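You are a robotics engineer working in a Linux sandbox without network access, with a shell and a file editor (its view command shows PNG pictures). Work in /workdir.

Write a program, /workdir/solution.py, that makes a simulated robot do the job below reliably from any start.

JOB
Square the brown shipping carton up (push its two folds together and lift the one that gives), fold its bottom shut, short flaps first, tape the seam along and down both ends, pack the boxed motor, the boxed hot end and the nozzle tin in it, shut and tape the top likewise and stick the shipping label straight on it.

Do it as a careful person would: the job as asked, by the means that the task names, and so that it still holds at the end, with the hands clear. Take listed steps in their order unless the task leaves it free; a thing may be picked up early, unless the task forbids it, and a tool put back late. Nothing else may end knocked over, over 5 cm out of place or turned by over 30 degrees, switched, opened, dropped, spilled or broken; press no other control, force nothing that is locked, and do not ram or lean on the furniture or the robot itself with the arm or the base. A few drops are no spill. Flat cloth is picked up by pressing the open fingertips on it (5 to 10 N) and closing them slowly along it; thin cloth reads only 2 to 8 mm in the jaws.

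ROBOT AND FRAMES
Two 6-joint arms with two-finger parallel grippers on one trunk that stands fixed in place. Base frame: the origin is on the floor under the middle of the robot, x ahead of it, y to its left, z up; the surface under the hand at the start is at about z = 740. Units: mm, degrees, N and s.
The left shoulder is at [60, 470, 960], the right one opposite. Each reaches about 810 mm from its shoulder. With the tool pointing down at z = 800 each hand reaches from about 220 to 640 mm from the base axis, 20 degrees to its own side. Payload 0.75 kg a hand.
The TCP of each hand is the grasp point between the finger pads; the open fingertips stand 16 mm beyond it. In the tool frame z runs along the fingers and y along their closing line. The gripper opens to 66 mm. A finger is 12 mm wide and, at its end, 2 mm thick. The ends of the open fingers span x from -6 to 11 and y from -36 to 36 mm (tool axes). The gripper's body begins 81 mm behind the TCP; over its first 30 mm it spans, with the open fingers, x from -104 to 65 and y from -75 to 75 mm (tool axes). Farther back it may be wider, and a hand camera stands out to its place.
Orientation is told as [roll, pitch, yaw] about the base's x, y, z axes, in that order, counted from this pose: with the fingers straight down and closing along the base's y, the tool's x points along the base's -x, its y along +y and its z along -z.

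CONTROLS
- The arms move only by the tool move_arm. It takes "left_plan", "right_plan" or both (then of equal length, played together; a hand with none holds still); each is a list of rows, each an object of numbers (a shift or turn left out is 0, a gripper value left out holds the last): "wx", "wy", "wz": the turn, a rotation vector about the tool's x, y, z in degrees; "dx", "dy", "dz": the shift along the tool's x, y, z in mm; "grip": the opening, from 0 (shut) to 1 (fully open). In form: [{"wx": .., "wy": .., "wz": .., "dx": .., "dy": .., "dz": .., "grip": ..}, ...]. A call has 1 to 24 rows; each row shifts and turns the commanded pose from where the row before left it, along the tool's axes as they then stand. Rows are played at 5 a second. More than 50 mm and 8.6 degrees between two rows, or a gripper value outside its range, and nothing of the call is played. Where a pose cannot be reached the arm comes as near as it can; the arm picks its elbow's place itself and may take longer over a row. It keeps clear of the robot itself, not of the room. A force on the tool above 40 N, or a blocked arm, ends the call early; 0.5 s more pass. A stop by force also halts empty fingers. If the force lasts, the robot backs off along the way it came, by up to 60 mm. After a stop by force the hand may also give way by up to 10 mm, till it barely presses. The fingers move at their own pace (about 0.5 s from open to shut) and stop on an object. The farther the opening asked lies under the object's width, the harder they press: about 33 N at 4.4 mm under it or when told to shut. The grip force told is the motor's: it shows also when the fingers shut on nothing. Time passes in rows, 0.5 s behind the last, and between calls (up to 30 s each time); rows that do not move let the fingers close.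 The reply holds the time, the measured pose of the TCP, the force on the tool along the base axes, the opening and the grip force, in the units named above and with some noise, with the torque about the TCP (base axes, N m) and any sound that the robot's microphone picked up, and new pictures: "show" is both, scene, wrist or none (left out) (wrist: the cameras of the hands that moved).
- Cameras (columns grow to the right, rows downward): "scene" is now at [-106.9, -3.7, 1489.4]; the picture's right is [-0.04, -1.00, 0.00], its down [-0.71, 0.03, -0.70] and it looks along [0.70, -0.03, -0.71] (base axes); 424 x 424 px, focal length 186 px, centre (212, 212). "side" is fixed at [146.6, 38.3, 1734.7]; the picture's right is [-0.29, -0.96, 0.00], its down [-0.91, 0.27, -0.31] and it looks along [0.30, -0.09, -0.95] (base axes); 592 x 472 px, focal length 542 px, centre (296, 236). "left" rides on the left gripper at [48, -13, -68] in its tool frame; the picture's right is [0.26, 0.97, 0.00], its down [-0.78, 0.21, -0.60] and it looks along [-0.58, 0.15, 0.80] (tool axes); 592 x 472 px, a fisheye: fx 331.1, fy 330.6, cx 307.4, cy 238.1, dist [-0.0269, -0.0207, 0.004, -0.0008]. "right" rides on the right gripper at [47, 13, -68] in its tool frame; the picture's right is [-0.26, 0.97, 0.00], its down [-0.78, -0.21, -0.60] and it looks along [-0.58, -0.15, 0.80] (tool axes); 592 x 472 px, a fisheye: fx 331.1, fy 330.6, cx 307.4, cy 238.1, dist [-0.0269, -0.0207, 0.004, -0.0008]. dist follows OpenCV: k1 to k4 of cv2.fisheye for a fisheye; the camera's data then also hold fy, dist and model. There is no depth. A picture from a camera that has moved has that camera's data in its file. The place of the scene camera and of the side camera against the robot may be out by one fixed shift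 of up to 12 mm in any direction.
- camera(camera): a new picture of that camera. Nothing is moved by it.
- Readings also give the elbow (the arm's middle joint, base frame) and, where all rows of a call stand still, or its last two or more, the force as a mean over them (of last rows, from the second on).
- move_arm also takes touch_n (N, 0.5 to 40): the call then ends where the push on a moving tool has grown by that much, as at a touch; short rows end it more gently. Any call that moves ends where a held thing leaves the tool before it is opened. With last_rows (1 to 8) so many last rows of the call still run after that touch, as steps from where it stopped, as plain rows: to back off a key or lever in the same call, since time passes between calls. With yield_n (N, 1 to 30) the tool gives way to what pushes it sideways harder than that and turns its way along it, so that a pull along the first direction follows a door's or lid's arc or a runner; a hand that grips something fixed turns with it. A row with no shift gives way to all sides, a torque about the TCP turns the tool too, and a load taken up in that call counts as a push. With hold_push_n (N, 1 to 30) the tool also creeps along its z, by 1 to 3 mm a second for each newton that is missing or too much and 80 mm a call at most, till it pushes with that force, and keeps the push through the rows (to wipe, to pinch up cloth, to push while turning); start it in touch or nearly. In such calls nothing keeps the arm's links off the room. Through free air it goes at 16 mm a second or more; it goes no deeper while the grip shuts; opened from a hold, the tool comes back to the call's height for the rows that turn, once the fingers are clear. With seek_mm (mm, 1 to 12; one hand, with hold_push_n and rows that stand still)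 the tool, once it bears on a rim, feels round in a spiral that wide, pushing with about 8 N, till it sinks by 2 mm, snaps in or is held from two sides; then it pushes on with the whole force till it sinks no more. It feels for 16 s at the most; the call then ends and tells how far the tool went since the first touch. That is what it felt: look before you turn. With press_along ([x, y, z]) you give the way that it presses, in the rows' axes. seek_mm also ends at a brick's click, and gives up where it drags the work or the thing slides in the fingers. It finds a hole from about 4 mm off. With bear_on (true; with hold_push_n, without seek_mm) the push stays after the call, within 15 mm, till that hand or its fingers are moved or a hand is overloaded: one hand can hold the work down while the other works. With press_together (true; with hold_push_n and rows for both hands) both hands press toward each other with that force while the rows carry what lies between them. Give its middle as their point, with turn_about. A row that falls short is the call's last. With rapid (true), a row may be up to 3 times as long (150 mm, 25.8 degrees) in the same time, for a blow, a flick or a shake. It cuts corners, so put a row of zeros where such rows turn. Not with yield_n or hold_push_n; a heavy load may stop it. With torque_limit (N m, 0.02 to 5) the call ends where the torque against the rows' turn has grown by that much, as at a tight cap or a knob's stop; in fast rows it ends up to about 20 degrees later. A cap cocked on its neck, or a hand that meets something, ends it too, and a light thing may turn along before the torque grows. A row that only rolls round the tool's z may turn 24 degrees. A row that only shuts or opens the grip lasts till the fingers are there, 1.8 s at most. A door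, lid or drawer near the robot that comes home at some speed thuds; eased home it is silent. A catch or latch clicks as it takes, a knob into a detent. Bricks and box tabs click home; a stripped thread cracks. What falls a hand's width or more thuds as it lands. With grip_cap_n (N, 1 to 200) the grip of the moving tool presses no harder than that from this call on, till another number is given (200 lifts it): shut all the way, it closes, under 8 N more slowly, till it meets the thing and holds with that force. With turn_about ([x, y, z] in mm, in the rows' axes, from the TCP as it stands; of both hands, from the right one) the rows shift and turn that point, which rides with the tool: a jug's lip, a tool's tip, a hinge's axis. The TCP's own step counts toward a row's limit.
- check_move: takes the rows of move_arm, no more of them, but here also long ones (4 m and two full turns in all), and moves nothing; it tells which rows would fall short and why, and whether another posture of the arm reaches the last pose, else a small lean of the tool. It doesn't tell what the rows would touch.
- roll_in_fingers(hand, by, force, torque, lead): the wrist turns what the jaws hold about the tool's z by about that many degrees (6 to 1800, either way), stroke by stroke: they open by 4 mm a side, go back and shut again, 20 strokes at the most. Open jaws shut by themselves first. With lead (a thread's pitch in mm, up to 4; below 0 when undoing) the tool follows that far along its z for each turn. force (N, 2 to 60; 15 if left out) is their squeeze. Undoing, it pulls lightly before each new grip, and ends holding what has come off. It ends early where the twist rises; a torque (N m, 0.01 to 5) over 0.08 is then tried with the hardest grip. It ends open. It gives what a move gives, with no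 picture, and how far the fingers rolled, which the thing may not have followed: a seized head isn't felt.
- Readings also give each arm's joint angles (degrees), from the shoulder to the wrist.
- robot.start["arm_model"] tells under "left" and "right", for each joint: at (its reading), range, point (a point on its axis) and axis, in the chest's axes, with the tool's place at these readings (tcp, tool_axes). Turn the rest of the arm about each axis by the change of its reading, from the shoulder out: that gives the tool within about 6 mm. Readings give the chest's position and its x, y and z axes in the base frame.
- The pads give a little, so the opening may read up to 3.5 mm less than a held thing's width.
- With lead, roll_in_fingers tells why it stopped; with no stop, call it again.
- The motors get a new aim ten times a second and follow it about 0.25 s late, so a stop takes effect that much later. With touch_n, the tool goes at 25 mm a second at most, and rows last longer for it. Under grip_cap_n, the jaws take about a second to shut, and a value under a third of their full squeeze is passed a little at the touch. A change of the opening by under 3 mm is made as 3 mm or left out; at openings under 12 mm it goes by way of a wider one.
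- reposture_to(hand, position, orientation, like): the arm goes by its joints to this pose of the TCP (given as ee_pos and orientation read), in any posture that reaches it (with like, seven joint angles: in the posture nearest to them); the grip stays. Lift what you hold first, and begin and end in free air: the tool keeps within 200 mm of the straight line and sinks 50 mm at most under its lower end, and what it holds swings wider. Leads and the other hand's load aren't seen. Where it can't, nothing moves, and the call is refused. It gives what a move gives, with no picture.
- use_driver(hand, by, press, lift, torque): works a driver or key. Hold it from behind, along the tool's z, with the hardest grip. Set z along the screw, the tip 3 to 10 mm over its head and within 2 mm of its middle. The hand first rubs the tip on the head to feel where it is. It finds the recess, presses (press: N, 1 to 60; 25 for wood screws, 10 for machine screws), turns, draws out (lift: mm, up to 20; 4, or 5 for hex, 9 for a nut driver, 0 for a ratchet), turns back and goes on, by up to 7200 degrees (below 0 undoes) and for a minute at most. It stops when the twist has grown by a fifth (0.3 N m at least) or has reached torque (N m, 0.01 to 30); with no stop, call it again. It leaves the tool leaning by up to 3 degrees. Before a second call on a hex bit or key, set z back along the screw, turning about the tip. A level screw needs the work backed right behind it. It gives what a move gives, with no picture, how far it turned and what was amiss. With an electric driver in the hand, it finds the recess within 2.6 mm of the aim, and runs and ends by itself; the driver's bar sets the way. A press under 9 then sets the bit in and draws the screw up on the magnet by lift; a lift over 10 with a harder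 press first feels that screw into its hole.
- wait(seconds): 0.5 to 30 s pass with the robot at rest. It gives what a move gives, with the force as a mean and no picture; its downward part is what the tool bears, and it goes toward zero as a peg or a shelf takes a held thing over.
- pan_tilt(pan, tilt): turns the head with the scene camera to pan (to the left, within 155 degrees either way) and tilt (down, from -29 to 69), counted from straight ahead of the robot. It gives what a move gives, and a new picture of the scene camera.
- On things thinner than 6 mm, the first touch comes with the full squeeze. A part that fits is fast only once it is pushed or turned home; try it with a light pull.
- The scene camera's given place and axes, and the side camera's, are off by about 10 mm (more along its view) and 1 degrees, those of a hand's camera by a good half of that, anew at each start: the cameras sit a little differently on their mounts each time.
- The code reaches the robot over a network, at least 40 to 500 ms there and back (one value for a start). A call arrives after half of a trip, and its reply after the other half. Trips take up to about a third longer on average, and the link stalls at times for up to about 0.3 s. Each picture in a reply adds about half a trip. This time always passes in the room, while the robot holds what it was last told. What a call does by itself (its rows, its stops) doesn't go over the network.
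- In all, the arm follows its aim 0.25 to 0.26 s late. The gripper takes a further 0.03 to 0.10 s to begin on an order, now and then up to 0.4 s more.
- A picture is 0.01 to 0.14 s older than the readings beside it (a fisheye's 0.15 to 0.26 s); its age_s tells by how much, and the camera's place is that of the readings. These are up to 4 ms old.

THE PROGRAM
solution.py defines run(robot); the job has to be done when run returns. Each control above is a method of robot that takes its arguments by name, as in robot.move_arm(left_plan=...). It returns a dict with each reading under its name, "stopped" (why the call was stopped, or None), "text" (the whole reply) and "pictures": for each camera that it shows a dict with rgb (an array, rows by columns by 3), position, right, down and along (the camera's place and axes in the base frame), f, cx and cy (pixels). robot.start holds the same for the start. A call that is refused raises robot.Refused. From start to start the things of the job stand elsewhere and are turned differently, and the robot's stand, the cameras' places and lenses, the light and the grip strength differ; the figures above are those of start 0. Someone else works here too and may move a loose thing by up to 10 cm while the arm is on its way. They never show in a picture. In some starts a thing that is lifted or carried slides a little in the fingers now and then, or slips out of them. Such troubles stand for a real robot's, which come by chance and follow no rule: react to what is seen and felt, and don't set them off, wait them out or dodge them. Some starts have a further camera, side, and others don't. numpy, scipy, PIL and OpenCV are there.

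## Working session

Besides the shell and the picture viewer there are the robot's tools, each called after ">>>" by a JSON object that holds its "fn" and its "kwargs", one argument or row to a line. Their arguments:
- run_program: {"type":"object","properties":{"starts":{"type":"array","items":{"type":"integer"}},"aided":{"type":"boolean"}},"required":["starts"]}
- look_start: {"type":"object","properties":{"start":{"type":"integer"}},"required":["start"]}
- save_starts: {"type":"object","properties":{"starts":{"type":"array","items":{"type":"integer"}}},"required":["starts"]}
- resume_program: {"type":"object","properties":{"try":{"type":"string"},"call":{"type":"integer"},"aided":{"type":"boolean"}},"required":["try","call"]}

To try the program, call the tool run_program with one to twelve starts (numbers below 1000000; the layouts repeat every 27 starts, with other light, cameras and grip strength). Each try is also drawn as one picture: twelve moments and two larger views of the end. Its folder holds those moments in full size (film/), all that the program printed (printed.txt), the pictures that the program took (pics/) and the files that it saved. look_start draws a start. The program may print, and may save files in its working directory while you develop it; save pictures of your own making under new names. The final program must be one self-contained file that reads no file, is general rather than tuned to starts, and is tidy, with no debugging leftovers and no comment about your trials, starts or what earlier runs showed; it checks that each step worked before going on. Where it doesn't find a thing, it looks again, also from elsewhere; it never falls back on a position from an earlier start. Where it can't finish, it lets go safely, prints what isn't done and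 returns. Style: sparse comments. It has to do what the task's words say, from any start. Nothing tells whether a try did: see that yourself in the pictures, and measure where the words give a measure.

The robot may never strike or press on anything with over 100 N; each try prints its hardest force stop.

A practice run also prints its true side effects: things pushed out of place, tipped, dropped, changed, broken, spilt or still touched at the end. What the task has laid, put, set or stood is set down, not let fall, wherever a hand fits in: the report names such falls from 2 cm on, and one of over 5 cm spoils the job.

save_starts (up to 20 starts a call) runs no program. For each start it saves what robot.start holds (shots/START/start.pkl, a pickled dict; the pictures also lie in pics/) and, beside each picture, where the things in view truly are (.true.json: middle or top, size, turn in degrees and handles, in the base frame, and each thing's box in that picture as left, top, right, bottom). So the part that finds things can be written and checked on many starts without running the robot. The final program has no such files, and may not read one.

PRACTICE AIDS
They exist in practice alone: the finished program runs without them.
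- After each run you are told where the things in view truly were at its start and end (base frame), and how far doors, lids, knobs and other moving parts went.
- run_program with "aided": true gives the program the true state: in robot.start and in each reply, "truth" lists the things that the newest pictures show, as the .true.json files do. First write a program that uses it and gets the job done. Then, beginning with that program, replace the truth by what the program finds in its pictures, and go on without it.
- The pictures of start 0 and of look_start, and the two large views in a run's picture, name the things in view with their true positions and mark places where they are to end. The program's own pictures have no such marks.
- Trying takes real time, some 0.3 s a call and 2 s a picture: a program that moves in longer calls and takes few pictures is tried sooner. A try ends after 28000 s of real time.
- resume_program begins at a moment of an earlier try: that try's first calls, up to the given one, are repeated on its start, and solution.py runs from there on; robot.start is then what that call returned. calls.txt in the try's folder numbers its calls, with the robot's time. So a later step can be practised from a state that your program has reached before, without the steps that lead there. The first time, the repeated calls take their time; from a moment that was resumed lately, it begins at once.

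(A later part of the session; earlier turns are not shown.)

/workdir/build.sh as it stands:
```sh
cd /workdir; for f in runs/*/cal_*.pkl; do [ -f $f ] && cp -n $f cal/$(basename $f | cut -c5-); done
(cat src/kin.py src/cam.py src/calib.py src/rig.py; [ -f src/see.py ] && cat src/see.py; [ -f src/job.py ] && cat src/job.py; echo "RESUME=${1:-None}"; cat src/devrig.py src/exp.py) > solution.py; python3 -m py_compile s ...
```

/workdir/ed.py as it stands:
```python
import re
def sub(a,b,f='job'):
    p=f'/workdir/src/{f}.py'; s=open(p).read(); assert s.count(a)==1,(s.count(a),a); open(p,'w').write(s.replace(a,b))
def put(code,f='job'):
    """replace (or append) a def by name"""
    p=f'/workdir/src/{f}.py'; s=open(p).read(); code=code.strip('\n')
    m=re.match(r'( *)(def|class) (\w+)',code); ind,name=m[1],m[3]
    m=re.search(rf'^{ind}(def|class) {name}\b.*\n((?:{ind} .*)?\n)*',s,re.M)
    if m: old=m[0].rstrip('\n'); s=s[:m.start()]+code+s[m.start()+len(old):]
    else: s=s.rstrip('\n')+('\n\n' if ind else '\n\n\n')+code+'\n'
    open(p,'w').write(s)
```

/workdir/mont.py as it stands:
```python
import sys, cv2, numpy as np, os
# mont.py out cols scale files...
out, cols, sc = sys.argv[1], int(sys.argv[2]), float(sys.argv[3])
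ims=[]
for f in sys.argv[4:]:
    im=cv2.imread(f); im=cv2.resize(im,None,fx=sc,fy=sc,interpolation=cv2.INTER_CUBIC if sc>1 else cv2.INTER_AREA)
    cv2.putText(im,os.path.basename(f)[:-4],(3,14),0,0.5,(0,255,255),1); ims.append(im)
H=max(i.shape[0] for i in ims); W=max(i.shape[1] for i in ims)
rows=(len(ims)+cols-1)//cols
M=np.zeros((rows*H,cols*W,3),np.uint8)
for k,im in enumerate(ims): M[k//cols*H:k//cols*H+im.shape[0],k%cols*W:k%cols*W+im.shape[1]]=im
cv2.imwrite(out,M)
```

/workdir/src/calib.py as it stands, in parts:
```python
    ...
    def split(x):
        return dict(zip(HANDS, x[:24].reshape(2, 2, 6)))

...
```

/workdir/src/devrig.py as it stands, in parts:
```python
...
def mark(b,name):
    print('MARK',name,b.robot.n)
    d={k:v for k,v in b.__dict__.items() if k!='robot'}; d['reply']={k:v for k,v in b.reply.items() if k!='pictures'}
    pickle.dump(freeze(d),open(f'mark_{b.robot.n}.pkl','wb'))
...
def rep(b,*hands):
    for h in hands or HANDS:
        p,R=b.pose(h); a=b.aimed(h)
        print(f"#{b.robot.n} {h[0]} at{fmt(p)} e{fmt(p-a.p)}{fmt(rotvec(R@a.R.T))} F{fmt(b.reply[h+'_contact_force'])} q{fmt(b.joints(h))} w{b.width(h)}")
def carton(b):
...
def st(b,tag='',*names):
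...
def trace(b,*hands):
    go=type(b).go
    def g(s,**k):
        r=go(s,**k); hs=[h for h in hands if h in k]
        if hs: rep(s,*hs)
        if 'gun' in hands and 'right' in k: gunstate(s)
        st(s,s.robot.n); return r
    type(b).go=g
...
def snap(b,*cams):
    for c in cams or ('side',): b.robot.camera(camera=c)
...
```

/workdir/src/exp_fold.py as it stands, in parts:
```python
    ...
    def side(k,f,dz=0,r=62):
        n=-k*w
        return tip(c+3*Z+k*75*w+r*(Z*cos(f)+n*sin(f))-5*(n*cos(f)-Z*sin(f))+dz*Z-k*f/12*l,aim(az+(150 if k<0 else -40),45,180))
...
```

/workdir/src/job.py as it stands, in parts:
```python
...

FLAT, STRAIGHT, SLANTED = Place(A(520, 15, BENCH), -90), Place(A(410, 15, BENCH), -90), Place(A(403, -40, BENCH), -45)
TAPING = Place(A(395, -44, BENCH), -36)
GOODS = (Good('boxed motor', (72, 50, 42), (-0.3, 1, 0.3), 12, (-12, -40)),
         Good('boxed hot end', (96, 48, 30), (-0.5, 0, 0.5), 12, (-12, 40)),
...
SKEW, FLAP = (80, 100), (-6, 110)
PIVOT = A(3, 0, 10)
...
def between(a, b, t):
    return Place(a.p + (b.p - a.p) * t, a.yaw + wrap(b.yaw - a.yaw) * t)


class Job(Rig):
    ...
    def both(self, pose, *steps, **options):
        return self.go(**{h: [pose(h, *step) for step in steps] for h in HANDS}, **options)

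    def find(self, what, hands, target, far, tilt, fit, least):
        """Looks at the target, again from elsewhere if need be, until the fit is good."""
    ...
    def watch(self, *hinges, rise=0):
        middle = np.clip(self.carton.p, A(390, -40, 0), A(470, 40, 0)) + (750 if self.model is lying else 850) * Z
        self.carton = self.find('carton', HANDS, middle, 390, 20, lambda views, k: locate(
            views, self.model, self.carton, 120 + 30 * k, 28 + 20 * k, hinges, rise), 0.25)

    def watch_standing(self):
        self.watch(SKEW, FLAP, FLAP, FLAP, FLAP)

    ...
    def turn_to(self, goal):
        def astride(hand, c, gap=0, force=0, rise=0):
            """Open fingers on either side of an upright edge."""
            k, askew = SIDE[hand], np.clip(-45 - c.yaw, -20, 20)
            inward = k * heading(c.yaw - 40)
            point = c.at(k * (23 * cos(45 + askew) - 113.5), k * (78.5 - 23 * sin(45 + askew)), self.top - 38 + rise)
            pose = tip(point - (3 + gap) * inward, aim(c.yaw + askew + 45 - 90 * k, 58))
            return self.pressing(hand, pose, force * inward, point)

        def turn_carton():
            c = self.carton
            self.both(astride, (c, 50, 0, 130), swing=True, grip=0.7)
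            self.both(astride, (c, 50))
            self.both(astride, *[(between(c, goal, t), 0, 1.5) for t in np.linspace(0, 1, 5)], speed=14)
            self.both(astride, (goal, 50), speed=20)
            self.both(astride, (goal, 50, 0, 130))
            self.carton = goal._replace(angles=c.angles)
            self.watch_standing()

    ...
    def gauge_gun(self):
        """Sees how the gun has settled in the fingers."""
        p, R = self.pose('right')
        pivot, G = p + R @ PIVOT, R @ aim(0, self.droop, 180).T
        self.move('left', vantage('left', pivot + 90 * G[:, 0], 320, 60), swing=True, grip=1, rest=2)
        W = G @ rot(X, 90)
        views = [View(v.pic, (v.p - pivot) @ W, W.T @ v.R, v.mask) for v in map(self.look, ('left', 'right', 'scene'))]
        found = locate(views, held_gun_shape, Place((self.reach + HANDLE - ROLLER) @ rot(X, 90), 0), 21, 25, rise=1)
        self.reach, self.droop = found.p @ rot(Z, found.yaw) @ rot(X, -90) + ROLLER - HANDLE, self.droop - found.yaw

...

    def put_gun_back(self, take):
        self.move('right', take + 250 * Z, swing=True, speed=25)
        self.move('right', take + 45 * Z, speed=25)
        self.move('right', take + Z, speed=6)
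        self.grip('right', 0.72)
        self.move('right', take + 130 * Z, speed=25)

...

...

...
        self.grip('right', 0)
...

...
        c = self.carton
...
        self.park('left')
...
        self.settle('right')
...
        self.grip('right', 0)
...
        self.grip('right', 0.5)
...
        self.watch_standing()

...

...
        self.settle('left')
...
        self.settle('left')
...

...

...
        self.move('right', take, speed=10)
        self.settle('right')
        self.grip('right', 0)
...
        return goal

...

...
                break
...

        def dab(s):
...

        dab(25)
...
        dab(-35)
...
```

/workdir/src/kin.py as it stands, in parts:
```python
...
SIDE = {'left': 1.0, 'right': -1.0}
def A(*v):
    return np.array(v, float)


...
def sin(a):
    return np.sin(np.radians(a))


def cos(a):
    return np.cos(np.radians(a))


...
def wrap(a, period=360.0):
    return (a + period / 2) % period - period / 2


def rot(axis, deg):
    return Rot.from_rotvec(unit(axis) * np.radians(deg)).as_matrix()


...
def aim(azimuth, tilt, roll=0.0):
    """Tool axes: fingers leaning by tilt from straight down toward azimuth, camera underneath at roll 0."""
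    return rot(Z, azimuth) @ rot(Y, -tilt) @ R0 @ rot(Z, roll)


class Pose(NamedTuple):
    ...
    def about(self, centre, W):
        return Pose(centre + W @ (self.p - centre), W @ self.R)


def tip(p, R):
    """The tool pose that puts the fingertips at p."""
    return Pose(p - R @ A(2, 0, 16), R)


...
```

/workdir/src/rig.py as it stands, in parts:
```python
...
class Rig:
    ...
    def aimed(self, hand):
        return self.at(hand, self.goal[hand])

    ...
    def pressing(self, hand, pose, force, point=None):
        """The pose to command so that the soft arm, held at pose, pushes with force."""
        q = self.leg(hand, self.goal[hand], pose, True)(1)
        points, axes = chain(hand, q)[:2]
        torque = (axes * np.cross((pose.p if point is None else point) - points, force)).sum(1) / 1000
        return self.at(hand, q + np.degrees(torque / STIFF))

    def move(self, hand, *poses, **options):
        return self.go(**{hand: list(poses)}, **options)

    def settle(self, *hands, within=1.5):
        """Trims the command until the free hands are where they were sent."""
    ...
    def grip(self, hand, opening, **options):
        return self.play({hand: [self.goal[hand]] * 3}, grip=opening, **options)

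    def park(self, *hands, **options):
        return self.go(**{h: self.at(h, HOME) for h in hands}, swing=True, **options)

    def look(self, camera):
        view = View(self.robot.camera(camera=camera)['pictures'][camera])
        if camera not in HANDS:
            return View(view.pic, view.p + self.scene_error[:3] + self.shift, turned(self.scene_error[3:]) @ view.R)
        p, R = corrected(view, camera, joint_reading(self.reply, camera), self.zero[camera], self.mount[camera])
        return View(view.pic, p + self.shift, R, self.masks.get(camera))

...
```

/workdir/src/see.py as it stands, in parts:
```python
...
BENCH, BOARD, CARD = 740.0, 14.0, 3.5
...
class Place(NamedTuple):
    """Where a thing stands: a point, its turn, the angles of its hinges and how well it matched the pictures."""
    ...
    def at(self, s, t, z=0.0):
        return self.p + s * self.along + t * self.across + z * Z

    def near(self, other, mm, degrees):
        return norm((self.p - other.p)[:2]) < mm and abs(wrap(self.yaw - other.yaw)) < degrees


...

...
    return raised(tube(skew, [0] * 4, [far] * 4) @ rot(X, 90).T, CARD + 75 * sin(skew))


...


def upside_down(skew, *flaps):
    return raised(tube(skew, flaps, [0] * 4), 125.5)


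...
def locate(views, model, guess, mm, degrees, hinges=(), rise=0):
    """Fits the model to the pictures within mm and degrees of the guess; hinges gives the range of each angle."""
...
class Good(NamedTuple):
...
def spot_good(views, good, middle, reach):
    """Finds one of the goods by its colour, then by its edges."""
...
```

View /workdir/v/a.jpg

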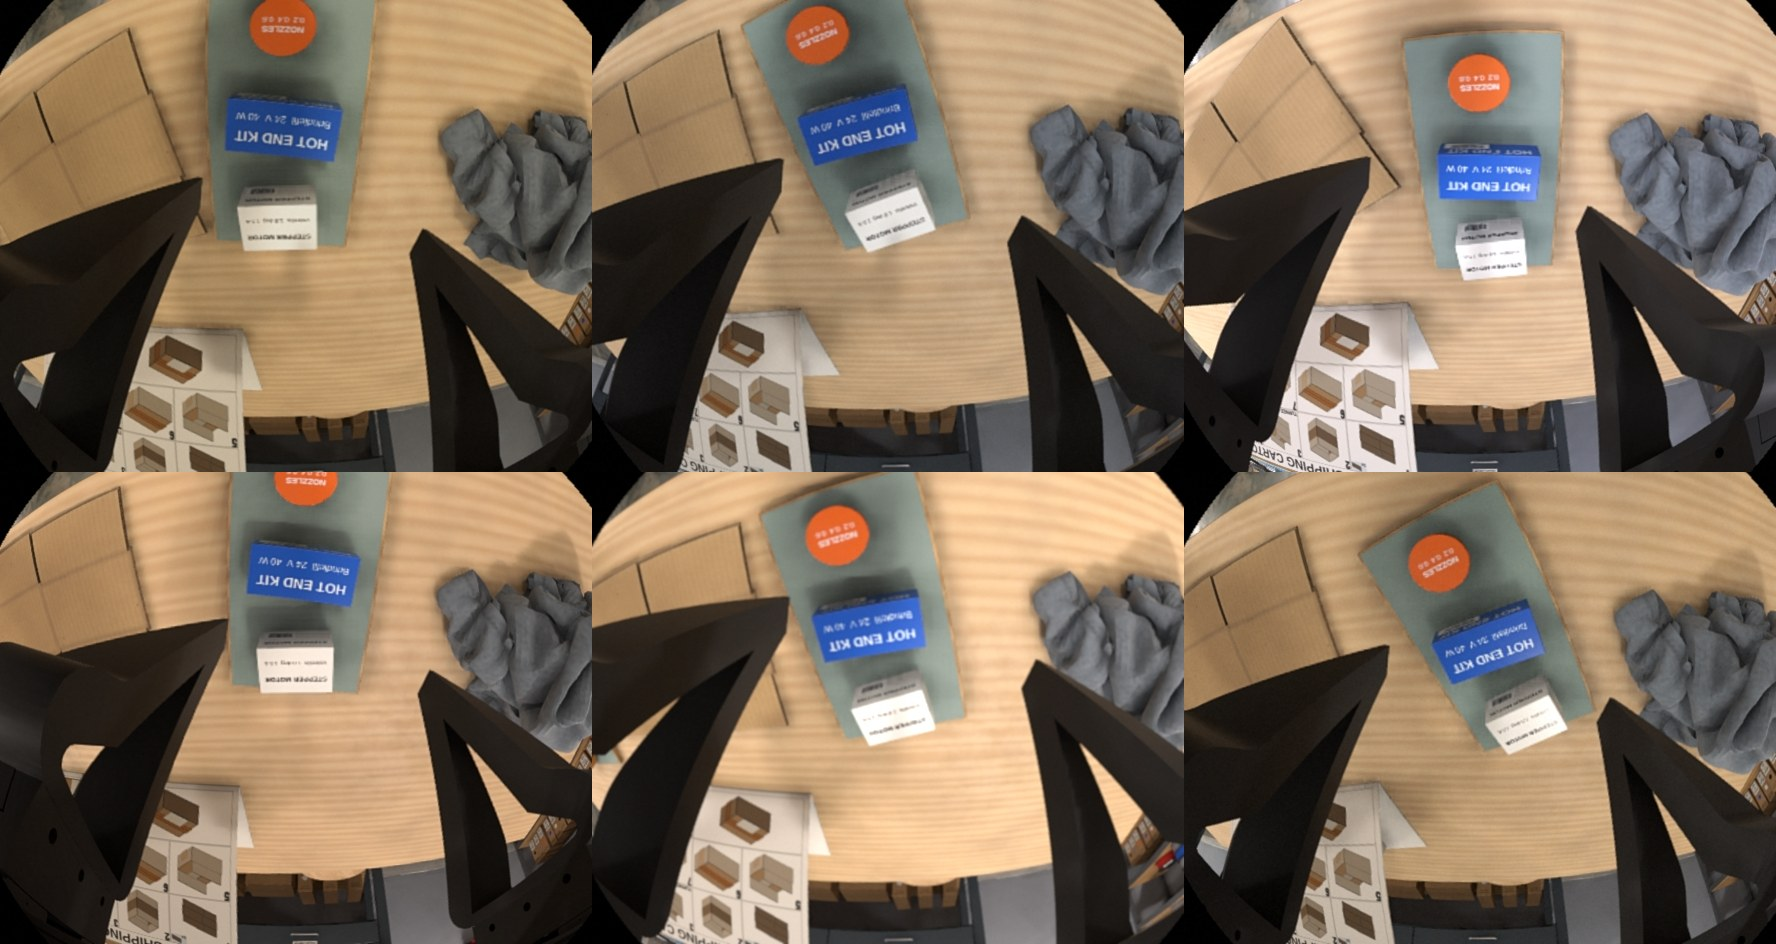

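```bash
cd /workdir && cat > /tmp/e.py <<'E'
from ed import *
s=open('src/job.py').read()
i,j=s.index("GOODS = ("),s.index("SKEW, FLAP")
s=s[:i]+'''GOODS = (Good('boxed motor', (72, 50, 42), (-0.3, 1, 0.3), 12, (-12, -40)),
         Good('boxed hot end', (96, 48, 30), (-0.5, 0, 0.5), 12, (-12, 40)),
         Good('nozzle tin', (53, 53, 24), (1, -0.7, -0.3), 38, (70, 0)))
'''+s[j:]
s+='''
    # ------------------------------------------------------------ turning over

    def lay_down(self):
        """Takes the carton between both hands by its ends and lays it on its side."""
        def squeeze(hand, c, z, turn, gap=0, force=0):
            point = c.at(-SIDE[hand] * (114 + gap), 0, z)
            pose = tip(point, rot(c.along, -turn) @ aim(c.yaw + 90 - 90 * SIDE[hand], 83))
            return self.pressing(hand, pose, SIDE[hand] * force * c.along, point)

        self.turn_to(STRAIGHT)
        c, end = Place(self.carton.at(0, -30), self.carton.yaw), Place(STRAIGHT.at(0, 5), -90)
        self.both(squeeze, (c, 260, 0, 30), swing=True, grip=1)
        self.grip('right', 0)
        self.both(squeeze, (c, 120, 0, 20))
        self.both(squeeze, (c, 120, 0, 0, 6), (c, 150, 0, 0, 6), speed=12)
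        self.both(squeeze, *[(between(c, end, a / 90), 150 - a / 8 + 25 * sin(2 * a), a, 0, 6) for a in (25, 45, 65, 90)], speed=20)
        self.both(squeeze, (end, 101, 90, 0, 6), (end, 104, 90, 20), speed=10)
        self.both(squeeze, (end, 240, 60, 35))
        self.model, self.carton = on_side, end._replace(angles=(90,))
        self.watch(SKEW)

    def stand_upright(self):
        c = self.carton
        take = Pose(c.at(45, -113, 155), aim(c.yaw + 118, 88, -90))
        ready = take - 60 * take.R[:, 2]
        self.park('left')
        self.move('right', ready + 110 * Z, swing=True, grip=0.6)
        self.move('right', ready)
        self.settle('right')
        self.move('right', take, speed=12)
        self.grip('right', 0)
        end = STRAIGHT.at(45, 76.5, 166)
        path = [Pose(take.p + (end - take.p) * a / 90 + (25 + 55 * sin(2 * a)) * Z,
                     rot(Z, (STRAIGHT.yaw - c.yaw) * a / 90) @ rot(c.along, -a) @ take.R) for a in (0, 25, 45, 65, 90)]
        self.move('right', *path, speed=15)
        self.move('right', path[-1] - 29 * Z, speed=8)
        self.grip('right', 0.5)
        self.move('right', path[-1] + 50 * Z, speed=20)
        self.model, self.carton = upright, STRAIGHT._replace(angles=(90, 0, 0, 0, 0))
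        self.watch_standing()

    # ------------------------------------------------------------ packing

    def pack(self, good):
        board = A(420, 330, BENCH + BOARD)
        found = self.find(good.name, ['left'], board + 25 * Z, 310, 0, lambda views, k: spot_good(views[:1], good, board + 25 * X, 200), 0.4)
        length, width, height = good.size
        yaw = wrap(found.yaw + 70, 180) - 70 if length > width else -90
        take = Pose(found.at(0, 0, max(height - 8, 22)), aim(yaw, good.lean))
        self.move('left', take + 110 * Z, swing=True, grip=1)
        self.move('left', take + 35 * Z)
        self.settle('left')
        self.move('left', take, speed=10)
        self.grip('left', 0, grip_cap_n=14)
        self.move('left', take + 30 * Z, speed=10)
        self.move('left', take + 215 * Z)
        c, roll = self.carton, good.spot[1] / 1.9
        low = take.p[2] - found.p[2]
        put = Pose(c.at(*good.spot, 5 + low * cos(roll) + width / 2 * abs(sin(roll))), rot(c.along, roll) @ aim(c.yaw, good.lean))
        self.move('left', put + 215 * Z)
        self.move('left', put + 105 * Z, speed=20)
        self.settle('left')
        self.move('left', put, speed=9)
        self.grip('left', (width + 10) / 66, grip_cap_n=200)
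        self.move('left', put + 100 * Z, speed=12)
        self.move('left', put + 215 * Z)

    # ------------------------------------------------------------ labelling

    def take_label(self):
        feeder = Place(A(410, -425, BENCH + 89), 0)
        label = self.find('label', ['right'], feeder.p, 230, 0, lambda views, k: locate(views[:1], label_shape, feeder, 120, 40), 0.45)
        take = Pose(label.at(-53, -30, 1), aim(label.yaw + 55, 80, 90))
        ready = take - 60 * take.R[:, 2]
        self.move('right', ready + 100 * Z, swing=True, grip=0.35)
        self.move('right', ready)
        self.move('right', take, speed=10)
        self.settle('right')
        self.grip('right', 0)
        self.move('right', take - 15 * label.along + 5 * Z, take - 25 * label.along + 50 * Z, speed=7)
        goal = Place(self.carton.at(0, -28, self.top), self.carton.yaw)
        put = take.about(label.p, rot(Z, goal.yaw - label.yaw)) + (goal.at(-10, 0, 12) - label.p)
        self.move('right', take + 110 * Z, put + 70 * Z, speed=25)
        self.move('right', put, speed=7)
        return goal

    def see_label(self, goal):
        return self.find('label', ['left'], goal.p, 290, 20, lambda views, k: locate(views, label_shape, goal, 60, 30), 0.35)

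    def stick_label(self):
        goal = self.take_label()
        for _ in range(4):
            label = self.see_label(goal)
            if label.near(goal, 5, 1.5):
                break
            self.move('right', self.aimed('right').about(label.p, rot(Z, goal.yaw - label.yaw)) + (goal.p - label.p), speed=6, rest=1)

        def dab(s):
            pose = tip(label.at(s, 0), aim(label.yaw - 15, 42))
            self.move('left', pose + 50 * Z, swing=True, grip=0.6)
            self.move('left', pose + 10 * Z, self.pressing('left', pose, -10 * Z), speed=8)

        dab(25)
        clear = self.aimed('right') + 4 * Z
        self.move('right', clear, grip=0.12, rest=3)
        self.move('right', clear - 50 * clear.R[:, 2], speed=8)
        self.move('right', self.aimed('right') + 100 * Z)
        self.park('right')
        self.move('left', self.aimed('left') + 50 * Z)
        dab(-35)
        self.move('left', self.aimed('left') + 80 * Z)
        return self.see_label(goal).near(goal, 15, 5)
'''
open('src/job.py','w').write(s)
sub('''def lying(skew, far=0.0):''','''def lying(skew, far=0):''','see')
sub('''def upside_down(''','''def on_side(skew):
    return lying(skew, 90)


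def upside_down(''','see')
sub("(750 if len(self.carton.angles) == 1 else 850) * Z","(750 if self.model is lying else 850) * Z")
E
PYTHONPATH=. python3 /tmp/e.py
cat > dry_extra.py <<'E'
S.gunstate=lambda b:None
S.spot_good=lambda v,g,m,r:S.Place(S.A(dict(m=570,e=480,t=340)[g.name.split()[-1][0]],350,754),-70,(),1)
E
cat > src/exp.py <<'E'
def exp(b):
    b.carton=b.carton._replace(angles=(88,90,90,90,90))
    b.turn_to(STRAIGHT); mark(b,'straight')
    trace(b)
    b.lay_down(); mark(b,'lying')
    b.stand_upright(); b.park('right'); mark(b,'upright')
    for g in GOODS: b.pack(g); b.look('scene'); st(b,'',g.name)
    b.watch_standing(); snap(b)
E
cp src/exp.py /tmp/exp.py; echo "    b.fold_shut(); t=b.take_gun(); b.seat_gun(); b.run_tape(); b.put_gun_back(t); b.stick_label()" >> src/exp.py
sh build.sh "('083_start0',187)"; python3 dry.py; cp /tmp/exp.py src/exp.py; sh build.sh "('083_start0',187)"
```

```text
WARN pack:1053 left 1 [440 69 1192] [47 48 28 25 108 -34]
WARN pack:1059 left 1 [440 69 1192] [47 48 28 25 108 -34]
FAIL Trouble('the right hand cannot reach [ 313. -141.  820.]') ['exp:1222', 'fold_shut:913', 'repeat:746', 'fold_long_flaps:904', 'turn_to:868', 'repeat:746', 'turn_carton:861', 'both:723', 'astride:856', 'pressing:400', 'leg:392', 'reach:388']
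dry ok
```

```bash
cd /workdir && cat > /tmp/e.py <<'E'
from ed import *
sub("self.top - 38 + rise)","self.top - 30 + rise)")
sub("45 - 90 * k, 58)","45 - 90 * k, 38)")
sub("(c, 50, 0, 130)","(c, 45, 0, 110)"); sub("(goal, 50, 0, 130)","(goal, 45, 0, 110)"); sub("(c, 50))","(c, 45))"); sub("(goal, 50),","(goal, 45),")
sub("A(410, 15, BENCH)","A(395, 15, BENCH)"); sub("STRAIGHT.at(0, 5)","STRAIGHT.at(0, 20)")
E
PYTHONPATH=. python3 /tmp/e.py
echo "    b.fold_shut(); t=b.take_gun(); b.seat_gun(); b.run_tape(); b.put_gun_back(t); b.stick_label()" >> src/exp.py
sh build.sh "('083_start0',187)"; python3 dry.py; cp /tmp/exp.py src/exp.py; sh build.sh "('083_start0',187)"
```

```text
WARN turn_carton:861 right 2 [251 -244 998] [50 12 132 97 9 -109]
WARN turn_carton:862 right 4 [273 -218 999] [50 16 125 78 9 -90]
WARN gauge_gun:954 left 3 [314 178 1148] [49 9 101 9 11 -10]
FAIL Trouble('the right hand cannot reach [ 333. -254.  936.]') ['exp:1222', 'stick_label:1084', 'take_label:1076', 'move:406', 'go:375', '<lambda>:396', 'reach:388']
dry ok
```

```bash
cd /workdir && cat > /tmp/e.py <<'E'
from ed import *
sub("45 - 90 * k, 38)","45 - 90 * k, 30)")
sub("take + 110 * Z, put + 70 * Z, speed=25","take + 150 * Z, put + 70 * Z, swing=True, speed=25")
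sub("pivot + 90 * G[:, 0], 320, 60","pivot + 90 * G[:, 0], 320, 52")
E
PYTHONPATH=. python3 /tmp/e.py
echo "    b.fold_shut(); t=b.take_gun(); b.seat_gun(); b.run_tape(); b.put_gun_back(t); b.stick_label()" >> src/exp.py
sh build.sh "('083_start0',187)"; python3 dry.py take_label; cp /tmp/exp.py src/exp.py; sh build.sh "('083_start0',187)"
```

```text
take_label:1068 right [323 -503 940] [-52 8 143 70 89 -63]
take_label:1069 right [323 -503 840] [-52 32 141 72 82 -83]
take_label:1070 right [357 -455 830] [-38 35 142 86 80 -87]
take_label:1072 right [357 -455 830] [-38 35 142 86 80 -87]
take_label:1073 right [332 -455 880] [-43 21 149 81 81 -80]
take_label:1076 right [310 -54 931] [80 23 119 -108 64 -126]
take_label:1077 right [310 -54 861] [80 35 118 -112 68 -115]
dry ok
```

>>> {"fn": "resume_program", "kwargs": {
  "try": "083_start0",
  "call": 187,
  "aided": true
}}

```text
start 0: the program ran to its end; ended at 582 s after 116 calls; force stops 2, the hardest at 47 N; side effects: ct nozzles was dropped, not set down; nozzle tin was let fall 7 cm into its place; picture: runs/084_start0/film.png
truly, at the start (base frame, mm): brown shipping carton middle [442.0, 99.0, 742.0], turned -83.0 degrees; boxed motor middle [524.0, 314.0, 775.0], turned -95.0 degrees; brown shipping carton inside top [398.0, 94.0, 818.0], turned -83.0 degrees; boxed hot end middle [433.0, 330.0, 769.0], turned -104.0 degrees; nozzle tin middle [344.0, 342.0, 766.0], turned -100.0 degrees; shipping label middle [396.0, -428.0, 829.0], turned -93.0 degrees; brown shipping carton back bottom flap middle [373.0, -61.0, 751.0], turned to 0.0 degrees (shut 90.0, open 0.0); brown shipping carton back wall middle [461.0, -50.0, 751.0], turned to 178.0 degrees (shut 90.0, open 0.0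); brown shipping carton front bottom flap middle [354.0, 88.0, 742.0], turned to 0.0 degrees (shut 90.0, open 0.0); brown shipping carton left bottom flap middle [354.0, 123.0, 748.0], turned to 0.0 degrees (shut 90.0, open 0.0); brown shipping carton back top flap middle [550.0, -38.0, 751.0], turned to 0.0 degrees (shut 90.0, open 0.0); red tape gun middle [466.0, -283.0, 783.0], turned -1.0 degrees; order board middle [435.0, 330.0, 747.0], turned -100.0 degrees; brown shipping carton left wall middle [438.0, 134.0, 748.0], turned to 2.0 degrees (shut 90.0, open 0.0); brown shipping carton front top flap middle [531.0, 110.0, 742.0], turned to 0.0 degrees (shut 90.0, open 0.0); brown shipping carton left top flap middle [522.0, 145.0, 748.0], turned to 0.0 degrees (shut 90.0, open 0.0)
truly, at the end (base frame, mm): brown shipping carton middle [492.0, 6.0, 792.0], turned -92.0 degrees; boxed motor middle [370.0, 18.0, 767.0], turned -89.0 degrees; brown shipping carton inside top [415.0, 9.0, 748.0], turned -92.0 degrees; boxed hot end middle [484.0, 317.0, 769.0], turned -104.0 degrees; nozzle tin middle [351.0, 329.0, 766.0], turned -103.0 degrees; shipping label middle [396.0, -428.0, 829.0], turned -93.0 degrees; brown shipping carton left top flap middle [419.0, 118.0, 877.0], turned to -1.2 degrees (shut 90.0, open 0.0); brown shipping carton right top flap middle [411.0, -106.0, 877.0], turned to 0.4 degrees (shut 90.0, open 0.0); brown shipping carton back top flap middle [340.0, 5.0, 881.0], turned to 2.5 degrees (shut 90.0, open 0.0); brown shipping carton left wall middle [419.0, 117.0, 792.0], turned to 87.5 degrees (shut 90.0, open 0.0); brown shipping carton front top flap middle [492.0, 6.0, 881.0], turned to -1.4 degrees (shut 90.0, open 0.0); brown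 shipping carton right wall middle [410.0, -106.0, 792.0], turned to 87.5 degrees (shut 90.0, open 0.0); brown shipping carton back wall middle [338.0, 5.0, 792.0], turned to 92.5 degrees (shut 90.0, open 0.0); brown shipping carton left bottom flap middle [419.0, 79.0, 746.0], turned to 89.9 degrees (shut 90.0, open 0.0); brown shipping carton right bottom flap middle [410.0, -68.0, 746.0], turned to 89.9 degrees (shut 90.0, open 0.0); brown shipping carton back bottom flap middle [376.0, 4.0, 742.0], turned to 90.2 degrees (shut 90.0, open 0.0)
truly, parts that move: brown shipping carton back bottom flap turns from 90 (shut) to 0 (open) degrees: 0 at the start, 0 to 90.3 on the way, 90.2 at the end; brown shipping carton back wall turns from 90 (shut) to 0 (open) degrees: 178 at the start, 92.5 to 178 on the way, 92.5 at the end; brown shipping carton front bottom flap turns from 90 (shut) to 0 (open) degrees: 0 at the start, 0 to 90.3 on the way, 90.2 at the end; brown shipping carton left bottom flap turns from 90 (shut) to 0 (open) degrees: 0 at the start, 0 to 90.2 on the way, 89.9 at the end; brown shipping carton back top flap turns from 90 (shut) to 0 (open) degrees: 0 at the start, -1 to 13 on the way, 2.5 at the end; brown shipping carton left wall turns from 90 (shut) to 0 (open) degrees: 2 at the start, 2 to 87.5 on the way, 87.5 at the end; brown shipping carton front top flap turns from 90 (shut) to 0 (open) degrees: 0 at the start, -3.7 to 2.9 on the way, -1.4 at the end; brown shipping carton left top flap turns from 90 (shut) to 0 (open) degrees: 0 at the start, -1.3 to 0 on the way, -1.2 at the end
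4 bb=90 fb=90 lb=90 a=88 c[397 8 792] l-91/0 hz1.00
 T 246 bb=90 fb=90 lb=90 a=88 c[397 8 792] l-91/0 hz1.00
 T 247 lb=90 a=88 c[397 8 792] l-91/-0 hz1.00
 T 248 bb=90 fb=90 lb=90 a=88 c[397 8 792] l-91/-0 hz1.00
 T 249 bb=90 fb=90 lb=90 a=88 c[391 9 792] l-90/-0 hz1.00
 T 253 bb=90 fb=90 lb=90 rb=90 a=88 c[390 9 792] l-90/0 hz1.00
 T 255 bb=90 fb=90 lb=90 a=88 c[390 9 792] l-90/-0 hz1.00
 T 256 bb=90 fb=90 lb=90 a=88 c[390 9 792] l-90/-0 hz1.00
 T  bb=90 fb=90 lb=90 a=88 c[390 9 792] l-90/-0 hz1.00 |  motor [348 21 767] y-91.0 t3
 T 258 lb=90 a=88 c[390 9 792] l-90/-0 hz1.00
#260 SEE shape [424 334 754] -104 [] m0.58
 T 261 fb=90 lb=90 a=88 c[390 9 792] l-90/0 hz1.00
 T 262 bb=90 fb=90 lb=90 a=88 c[390 9 792] l-90/0 hz1.00
STOP 265 stopped in row 4 (left hand): the force on the tool passed its limit at 47 
 T 265 bb=90 fb=90 lb=90 a=88 c[390 9 792] l-90/0 hz1.00
 T 267 bb=90 fb=90 lb=90 a=88 c[390 9 792] l-90/0 hz1.00
 T 268 lb=90 a=88 c[390 9 792] l-90/-0 hz1.00
 T 269 fb=90 lb=90 rb=90 a=88 c[390 9 792] l-90/0 hz1.00
 T 270 bb=90 fb=90 lb=90 a=88 c[390 9 792] l-90/-0 hz1.00
 T 274 bb=90 fb=90 ft=-2 lb=90 rb=90 a=88 c[396 9 800] l-90/0 hz0.99
 T 276 bb=90 fb=90 lb=90 a=88 c[411 9 792] l-92/-0 hz1.00
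 T 277 bb=90 fb=90 lb=90 a=88 c[411 9 792] l-92/-0 hz1.00
 T  bb=90 fb=90 lb=90 a=88 c[411 9 792] l-92/-0 hz1.00 | ot end [484 317 769] y-104.0 t0
 T 279 lb=90 a=88 c[411 9 792] l-92/-0 hz1.00
#281 SEE shape [336 345 754] -80 [] m0.84
 T 282 lb=90 a=88 c[411 9 792] l-92/0 hz1.00
 T 283 bb=90 fb=90 lb=90 a=88 c[411 9 792] l-92/-0 hz1.00
 T 285 bb=90 fb=90 lb=90 a=88 c[411 9 792] l-92/-0 hz1.00
 T 287 bb=90 fb=90 lb=90 a=88 c[411 9 792] l-92/-0 hz1.00
STOP 288 stopped in row 5 (left hand): the held thing left the tool; the commanded p
 T 288 lb=90 a=88 c[411 9 792] l-92/0 hz1.00
 T 289 bb=90 fb=90 rb=90 a=88 c[411 9 792] l-92/0 hz1.00
 T 290 bb=90 fb=90 lb=90 rb=90 a=88 c[411 9 792] l-92/-0 hz1.00
STOP 294 stopped in row 9 (left hand): the force on the tool passed its limit at 40 
 T 294 bb=90 bt=13 fb=90 ft=-4 lb=90 rb=90 a=88 c[414 6 792] l-92/-0 hz1.00
 T 296 bb=90 bt=3 fb=90 lb=90 rb=90 a=88 c[415 6 792] l-92/-0 hz1.00
 T 297 bb=90 bt=2 fb=90 rb=90 a=88 c[415 6 792] l-92/0 hz1.00
 T  bb=90 bt=2 fb=90 rb=90 a=88 c[415 6 792] l-92/0 hz1.00 | le tin [351 329 766] y-103.0 t0
 T 299 bb=90 bt=2 lb=90 rb=90 a=88 c[415 6 792] l-92/-0 hz1.00
#302 SEE upright [413 10 740] -91 [92 2 2 0 -1] m0.36 T  bb=90 bt=2 lb=90 rb=90 a=88 c[415 6 792] l-92/-0 hz1.00
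MARK end 303
```

```bash
cd /workdir && head -48 runs/084_start0/printed.txt | sed 's/[bflr]b=90 //g'
```

```text
#196 SEE upside_ [396 14 740] -82 [88 66 95 97 105] m0.36 T  a=88 c[399 10 866] l-84/-0 hz-1.00
#205 SEE upside_ [394 14 740] -88 [87 68 104 44 110] m0.32 T  a=88 c[396 9 866] l-89/-0 hz-1.00
MARK straight 205
 T 206 a=88 c[396 9 866] l-89/-0 hz-1.00
 T 208 a=88 c[396 9 866] l-89/-0 hz-1.00
 T 209 a=88 c[400 9 890] l-87/0 hz-1.00
 T 211 a=88 c[416 10 844] l-92/-1 hz-0.01
 T 212 a=88 c[413 9 818] l-91/-0 hz0.00
 T 213 a=88 c[414 9 818] l-91/-0 hz-0.00
 T 214 a=88 c[413 9 818] l-91/-0 hz0.00
#217 SEE on_side [410 14 740] -90 [92] m0.43 T  a=88 c[414 9 818] l-91/-0 hz-0.00
MARK lying 217
 T 218 a=88 c[414 9 818] l-91/-0 hz-0.00
 T 219 a=88 c[414 9 818] l-91/-0 hz0.00
 T 220 a=88 c[414 9 818] l-91/-0 hz0.00
 T 224 a=88 c[414 9 818] l-91/-0 hz0.00
 T 227 ft=-2 a=88 c[397 9 825] l-91/2 hz1.00
 T 228 ft=-2 a=88 c[396 9 796] l-91/2 hz1.00
 T 230 a=88 c[397 8 792] l-91/-0 hz1.00
 T 231 a=88 c[397 8 792] l-91/-0 hz1.00
#234 SEE upright [395 13 740] -89 [92 -1 2 0 -2] m0.34 T  a=88 c[397 8 792] l-91/-0 hz1.00
 T 235 a=88 c[397 8 792] l-91/-0 hz1.00
MARK upright 235
 T 236 a=88 c[397 8 792] l-91/-0 hz1.00
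#238 SEE shape [514 321 754] -94 [] m0.60
 T 239 a=88 c[397 8 792] l-91/0 hz1.00
 T 240 a=88 c[397 8 792] l-91/0 hz1.00
 T 244 a=88 c[397 8 792] l-91/0 hz1.00
 T 246 a=88 c[397 8 792] l-91/0 hz1.00
 T 247 a=88 c[397 8 792] l-91/-0 hz1.00
 T 248 a=88 c[397 8 792] l-91/-0 hz1.00
 T 249 a=88 c[391 9 792] l-90/-0 hz1.00
 T 253 a=88 c[390 9 792] l-90/0 hz1.00
 T 255 a=88 c[390 9 792] l-90/-0 hz1.00
 T 256 a=88 c[390 9 792] l-90/-0 hz1.00
 T  a=88 c[390 9 792] l-90/-0 hz1.00 |  motor [348 21 767] y-91.0 t3
 T 258 a=88 c[390 9 792] l-90/-0 hz1.00
#260 SEE shape [424 334 754] -104 [] m0.58
 T 261 a=88 c[390 9 792] l-90/0 hz1.00
 T 262 a=88 c[390 9 792] l-90/0 hz1.00
STOP 265 stopped in row 4 (left hand): the force on the tool passed its limit at 47 
 T 265 a=88 c[390 9 792] l-90/0 hz1.00
 T 267 a=88 c[390 9 792] l-90/0 hz1.00
 T 268 a=88 c[390 9 792] l-90/-0 hz1.00
 T 269 a=88 c[390 9 792] l-90/0 hz1.00
 T 270 a=88 c[390 9 792] l-90/-0 hz1.00
 T 274 ft=-2 a=88 c[396 9 800] l-90/0 hz0.99
 T 276 a=88 c[411 9 792] l-92/-0 hz1.00
```

View /workdir/runs/084_start0/film.png

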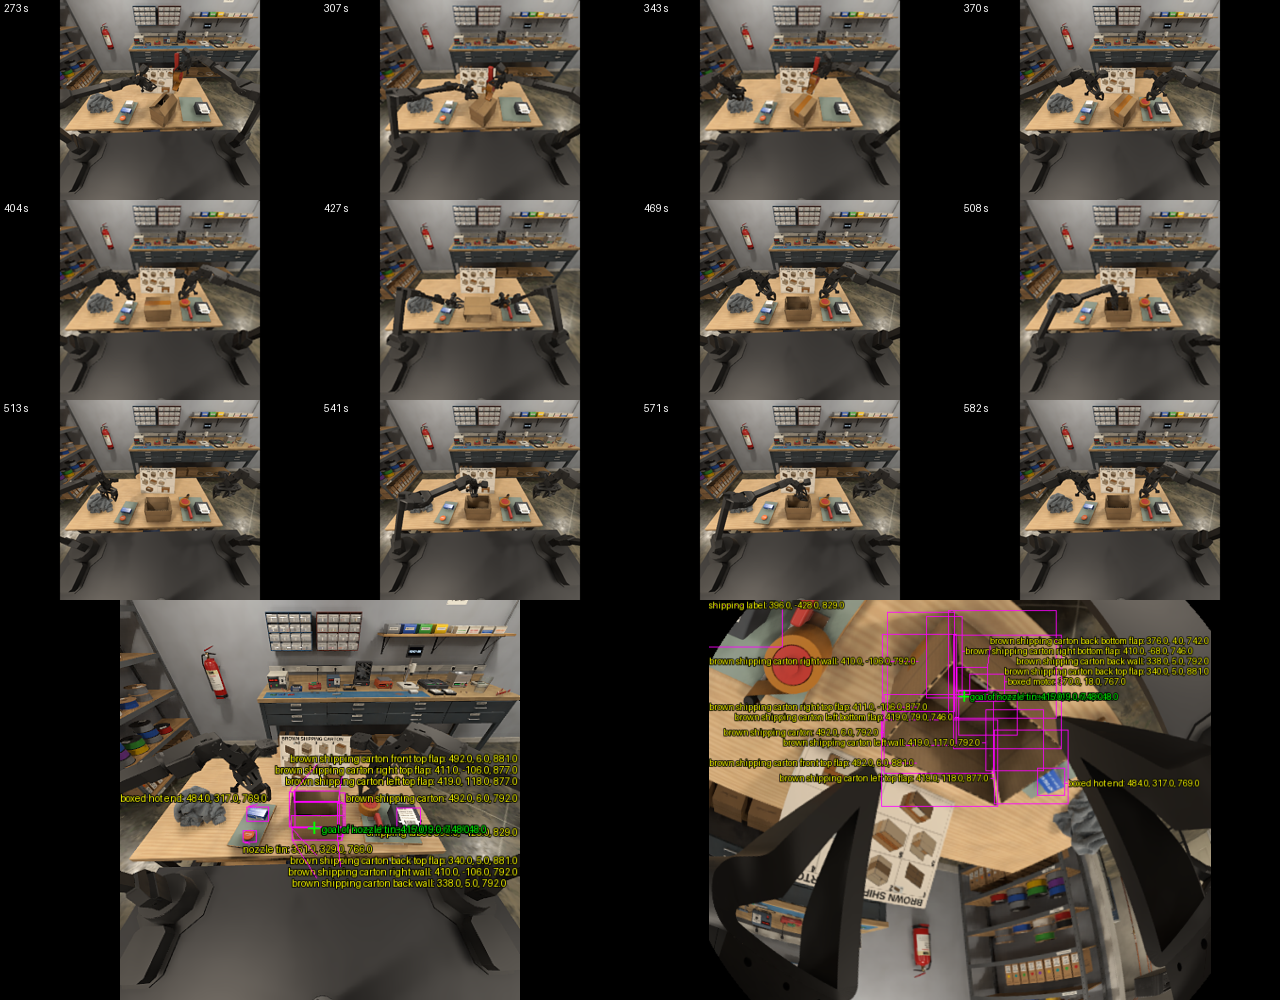

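```bash
cd /workdir
cat > src/exp.py <<'E'
def exp(b):
    self=b
    for good in GOODS[:0:-1]:
        board = A(420, 330, BENCH + BOARD)
        found = self.find(good.name, ['left'], board + 25 * Z, 310, 0, lambda views, k: spot_good(views[:1], good, board + 25 * X, 200), 0.4)
        length, width, height = good.size
        yaw = wrap(found.yaw + 70, 180) - 70 if length > width else -90
        take = Pose(found.at(0, 0, max(height - 8, 22)), aim(yaw, good.lean))
        self.move('left', take + 110 * Z, swing=True, grip=1); b.look('left'); st(b,110,good.name)
        self.move('left', take + 60 * Z); b.look('left'); st(b,60,good.name)
        self.move('left', take + 35 * Z)
        self.settle('left'); found=locate([b.look('left')],good.shape,found,21,10); st(b,35,good.name)
        take = Pose(found.at(0, 0, max(height - 8, 22)), aim(yaw, good.lean))
        self.move('left', take, speed=10); rep(b,'left')
        self.grip('left', 0, grip_cap_n=14); rep(b,'left'); print(b.reply['left_grip_force']); b.look('left')
        self.move('left', take + 30 * Z, speed=10); rep(b,'left'); st(b,'up',good.name)
        ok=self.move('left', take + 215 * Z); print(b.reply['text'][:400]); rep(b,'left'); b.look('left'); st(b,'up',good.name)
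        if ok: self.move('left', take + 30 * Z); self.move('left', take, speed=10); b.grip('left',1); self.move('left', take + 130 * Z)
E
sh build.sh "('084_start0',235)"
```

```text
(no output)
```

>>> {"fn": "resume_program", "kwargs": {
  "try": "084_start0",
  "call": 235,
  "aided": true
}}

```text
start 0: the program ran to its end; ended at 529 s after 44 calls; force stops 0; side effects: none; picture: runs/085_start0/film.png
truly, at the start (base frame, mm): brown shipping carton middle [442.0, 99.0, 742.0], turned -83.0 degrees; boxed motor middle [524.0, 314.0, 775.0], turned -95.0 degrees; brown shipping carton inside top [398.0, 94.0, 818.0], turned -83.0 degrees; boxed hot end middle [433.0, 330.0, 769.0], turned -104.0 degrees; nozzle tin middle [344.0, 342.0, 766.0], turned -100.0 degrees; shipping label middle [396.0, -428.0, 829.0], turned -93.0 degrees; brown shipping carton back bottom flap middle [373.0, -61.0, 751.0], turned to 0.0 degrees (shut 90.0, open 0.0); brown shipping carton back wall middle [461.0, -50.0, 751.0], turned to 178.0 degrees (shut 90.0, open 0.0); brown shipping carton front bottom flap middle [354.0, 88.0, 742.0], turned to 0.0 degrees (shut 90.0, open 0.0); brown shipping carton left bottom flap middle [354.0, 123.0, 748.0], turned to 0.0 degrees (shut 90.0, open 0.0); brown shipping carton back top flap middle [550.0, -38.0, 751.0], turned to 0.0 degrees (shut 90.0, open 0.0); red tape gun middle [466.0, -283.0, 783.0], turned -1.0 degrees; order board middle [435.0, 330.0, 747.0], turned -100.0 degrees; brown shipping carton left wall middle [438.0, 134.0, 748.0], turned to 2.0 degrees (shut 90.0, open 0.0); brown shipping carton front top flap middle [531.0, 110.0, 742.0], turned to 0.0 degrees (shut 90.0, open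 0.0); brown shipping carton left top flap middle [522.0, 145.0, 748.0], turned to 0.0 degrees (shut 90.0, open 0.0)
truly, at the end (base frame, mm): brown shipping carton middle [474.0, 10.0, 792.0], turned -91.0 degrees; boxed motor middle [524.0, 314.0, 775.0], turned -95.0 degrees; boxed hot end middle [430.0, 331.0, 769.0], turned -105.0 degrees; nozzle tin middle [359.0, 313.0, 766.0], turned -102.0 degrees; shipping label middle [396.0, -428.0, 829.0], turned -93.0 degrees; order board middle [435.0, 330.0, 747.0], turned -100.0 degrees; brown shipping carton left top flap middle [398.0, 121.0, 877.0], turned to -1.2 degrees (shut 90.0, open 0.0); brown shipping carton left wall middle [398.0, 120.0, 792.0], turned to 87.5 degrees (shut 90.0, open 0.0); brown shipping carton left bottom flap middle [399.0, 82.0, 746.0], turned to 89.9 degrees (shut 90.0, open 0.0); label feeder middle [422.0, -429.0, 791.0], turned -93.0 degrees; brown shipping carton front top flap middle [474.0, 10.0, 881.0], turned to -1.3 degrees (shut 90.0, open 0.0); grey work t-shirt middle [522.0, 633.0, 784.0], its own corners (two of the hem, then the upper outer ends) [[428.0, 625.0, 743.0], [532.0, 651.0, 742.0], [441.0, 504.0, 752.0], [453.0, 692.0, 741.0]], the middle of its top edge [632.0, 601.0, 745.0], 12% lying open; brown shipping carton back top flap middle [321.0, 6.0, 881.0], turned to 1.1 degrees (shut 90.0, open 0.0); brown shipping carton front bottom flap middle [435.0, 11.0, 742.0], turned to 90.2 degrees (shut 90.0, open 0.0); brown shipping carton back wall middle [320.0, 6.0, 792.0], turned to 92.5 degrees (shut 90.0, open 0.0); packing tool board middle [464.0, -364.0, 747.0], turned -93.0 degrees
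truly, parts that move: brown shipping carton back bottom flap turns from 90 (shut) to 0 (open) degrees: 0 at the start, 0 to 90.3 on the way, 90.2 at the end; brown shipping carton back wall turns from 90 (shut) to 0 (open) degrees: 178 at the start, 92.5 to 178 on the way, 92.5 at the end; brown shipping carton front bottom flap turns from 90 (shut) to 0 (open) degrees: 0 at the start, 0 to 90.3 on the way, 90.2 at the end; brown shipping carton left bottom flap turns from 90 (shut) to 0 (open) degrees: 0 at the start, 0 to 90 on the way, 89.9 at the end; brown shipping carton back top flap turns from 90 (shut) to 0 (open) degrees: 0 at the start, 0 to 2 on the way, 1.1 at the end; brown shipping carton left wall turns from 90 (shut) to 0 (open) degrees: 2 at the start, 2 to 87.5 on the way, 87.5 at the end; brown shipping carton front top flap turns from 90 (shut) to 0 (open) degrees: 0 at the start, -1.8 to 0.1 on the way, -1.3 at the end; brown shipping carton left top flap turns from 90 (shut) to 0 (open) degrees: 0 at the start, -1.2 to 0 on the way, -1.2 at the end
 754] -80 [] m0.84
 T 110 bb=90 lb=90 a=88 c[397 8 792] l-91/-0 hz1.00 | le tin [344 342 766] y-100.0 t0
 T 60 bb=90 fb=90 lb=90 a=88 c[397 8 792] l-91/0 hz1.00 | le tin [345 340 766] y-100.0 t0
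#247 SEE shape [354 322 754] -60 [] m0.49
 T 35 bb=90 fb=90 lb=90 a=88 c[397 8 792] l-91/0 hz1.00 | le tin [362 311 766] y-99.0 t0
#248 l at[356 323 777] e[2 1 1][-0 -1 -0] F[-4 1 4] q[5 22 133 66 42 -143] w66.1
#249 l at[358 322 777] e[4 0 1][-0 -1 -0] F[-0 2 3] q[5 22 132 65 42 -142] w51.6
11.8
#251 l at[357 322 806] e[2 0 0][-0 -1 -0] F[6 0 -8] q[5 17 132 60 45 -135] w51.6
 T up bb=90 fb=90 lb=90 a=88 c[397 8 792] l-91/0 hz1.00 | le tin [363 311 795] y-100.0 t0
clock: 497.6
left_ee_pos: [361.6, 320.6, 993.5]
left_orientation: [0.5, -37.0, -87.0]
left_contact_force: [0.2, -0.8, -6.0]
left_ft_torque: [-0.04, -0.17, 0.17]
left_gripper_width: 51.6
left_grip_force: 12.2
left_joint angles: [5.7, -8.1, 0.0, 120.1, 40.1, 66.9, -97.1]
left_elbow: [76.9, 468.0, 1265.2]
right_ee_pos: [306.0, -405.0, 1073.0]
right_orientation: [3.2, -8.1, 8.9]
right_contact_force: [
#252 l at[354 323 990] e[-1 1 -1][0 0 -0] F[0 -1 -6] q[5 -8 120 40 71 -100] w51.6
 T up lb=90 a=88 c[397 8 792] l-91/-0 hz1.00 | le tin [361 311 979] y-100.0 t1
#260 SEE shape [424 334 754] -104 [] m0.61
 T 110 bb=90 fb=90 lb=90 a=88 c[397 8 792] l-91/0 hz1.00 | ot end [433 330 769] y-104.0 t0
 T 60 bb=90 fb=90 lb=90 a=88 c[397 8 792] l-91/0 hz1.00 | ot end [433 330 769] y-104.0 t0
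#269 SEE shape [425 334 754] -103 [] m0.55
 T 35 bb=90 fb=90 lb=90 a=88 c[397 8 792] l-91/0 hz1.00 | ot end [433 330 769] y-104.0 t0
#270 l at[424 334 778] e[-1 -0 2][-0 -0 -1] F[2 -0 4] q[14 26 112 18 44 -103] w65.5
#271 l at[423 333 777] e[-2 -1 1][-0 -0 -0] F[-4 1 2] q[14 26 112 18 43 -103] w47.6
12.0
#273 l at[425 334 806] e[-0 0 -0][0 0 -1] F[0 0 -7] q[14 22 111 16 48 -101] w47.6
 T up bb=90 fb=90 lb=90 a=88 c[397 8 792] l-91/0 hz1.00 | ot end [432 332 797] y-105.0 t1
clock: 523.1
left_ee_pos: [431.9, 327.4, 997.2]
left_orientation: [2.2, -11.7, -102.0]
left_contact_force: [1.3, -0.3, -5.6]
left_ft_torque: [-0.13, -0.18, 0.03]
left_gripper_width: 47.6
left_grip_force: 12.4
left_joint angles: [15.3, 6.3, 0.0, 95.0, 11.8, 76.0, -89.2]
left_elbow: [149.0, 446.0, 1252.1]
right_ee_pos: [305.2, -405.5, 1073.3]
right_orientation: [3.2, -8.2, 8.9]
right_contact_force: 
#274 l at[424 335 993] e[-2 1 2][0 0 -0] F[1 -0 -6] q[14 6 94 12 80 -92] w47.6
 T up lb=90 a=88 c[397 8 792] l-91/-0 hz1.00 | ot end [432 332 985] y-105.0 t0
MARK end 279
```

```bash
cd /workdir && D=$(ls -d runs/* | tail -1); head -8 $D/printed.txt | sed 's/[bflr]b=90 //g'; python3 mont.py v/a.jpg 4 0.6 $(ls $D/pics/*left.png | tail -12)
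```

```text
#238 SEE shape [336 345 754] -80 [] m0.84
 T 110 a=88 c[397 8 792] l-91/-0 hz1.00 | le tin [344 342 766] y-100.0 t0
 T 60 a=88 c[397 8 792] l-91/0 hz1.00 | le tin [345 340 766] y-100.0 t0
#247 SEE shape [354 322 754] -60 [] m0.49
 T 35 a=88 c[397 8 792] l-91/0 hz1.00 | le tin [362 311 766] y-99.0 t0
#248 l at[356 323 777] e[2 1 1][-0 -1 -0] F[-4 1 4] q[5 22 133 66 42 -143] w66.1
#249 l at[358 322 777] e[4 0 1][-0 -1 -0] F[-0 2 3] q[5 22 132 65 42 -142] w51.6
11.8
```

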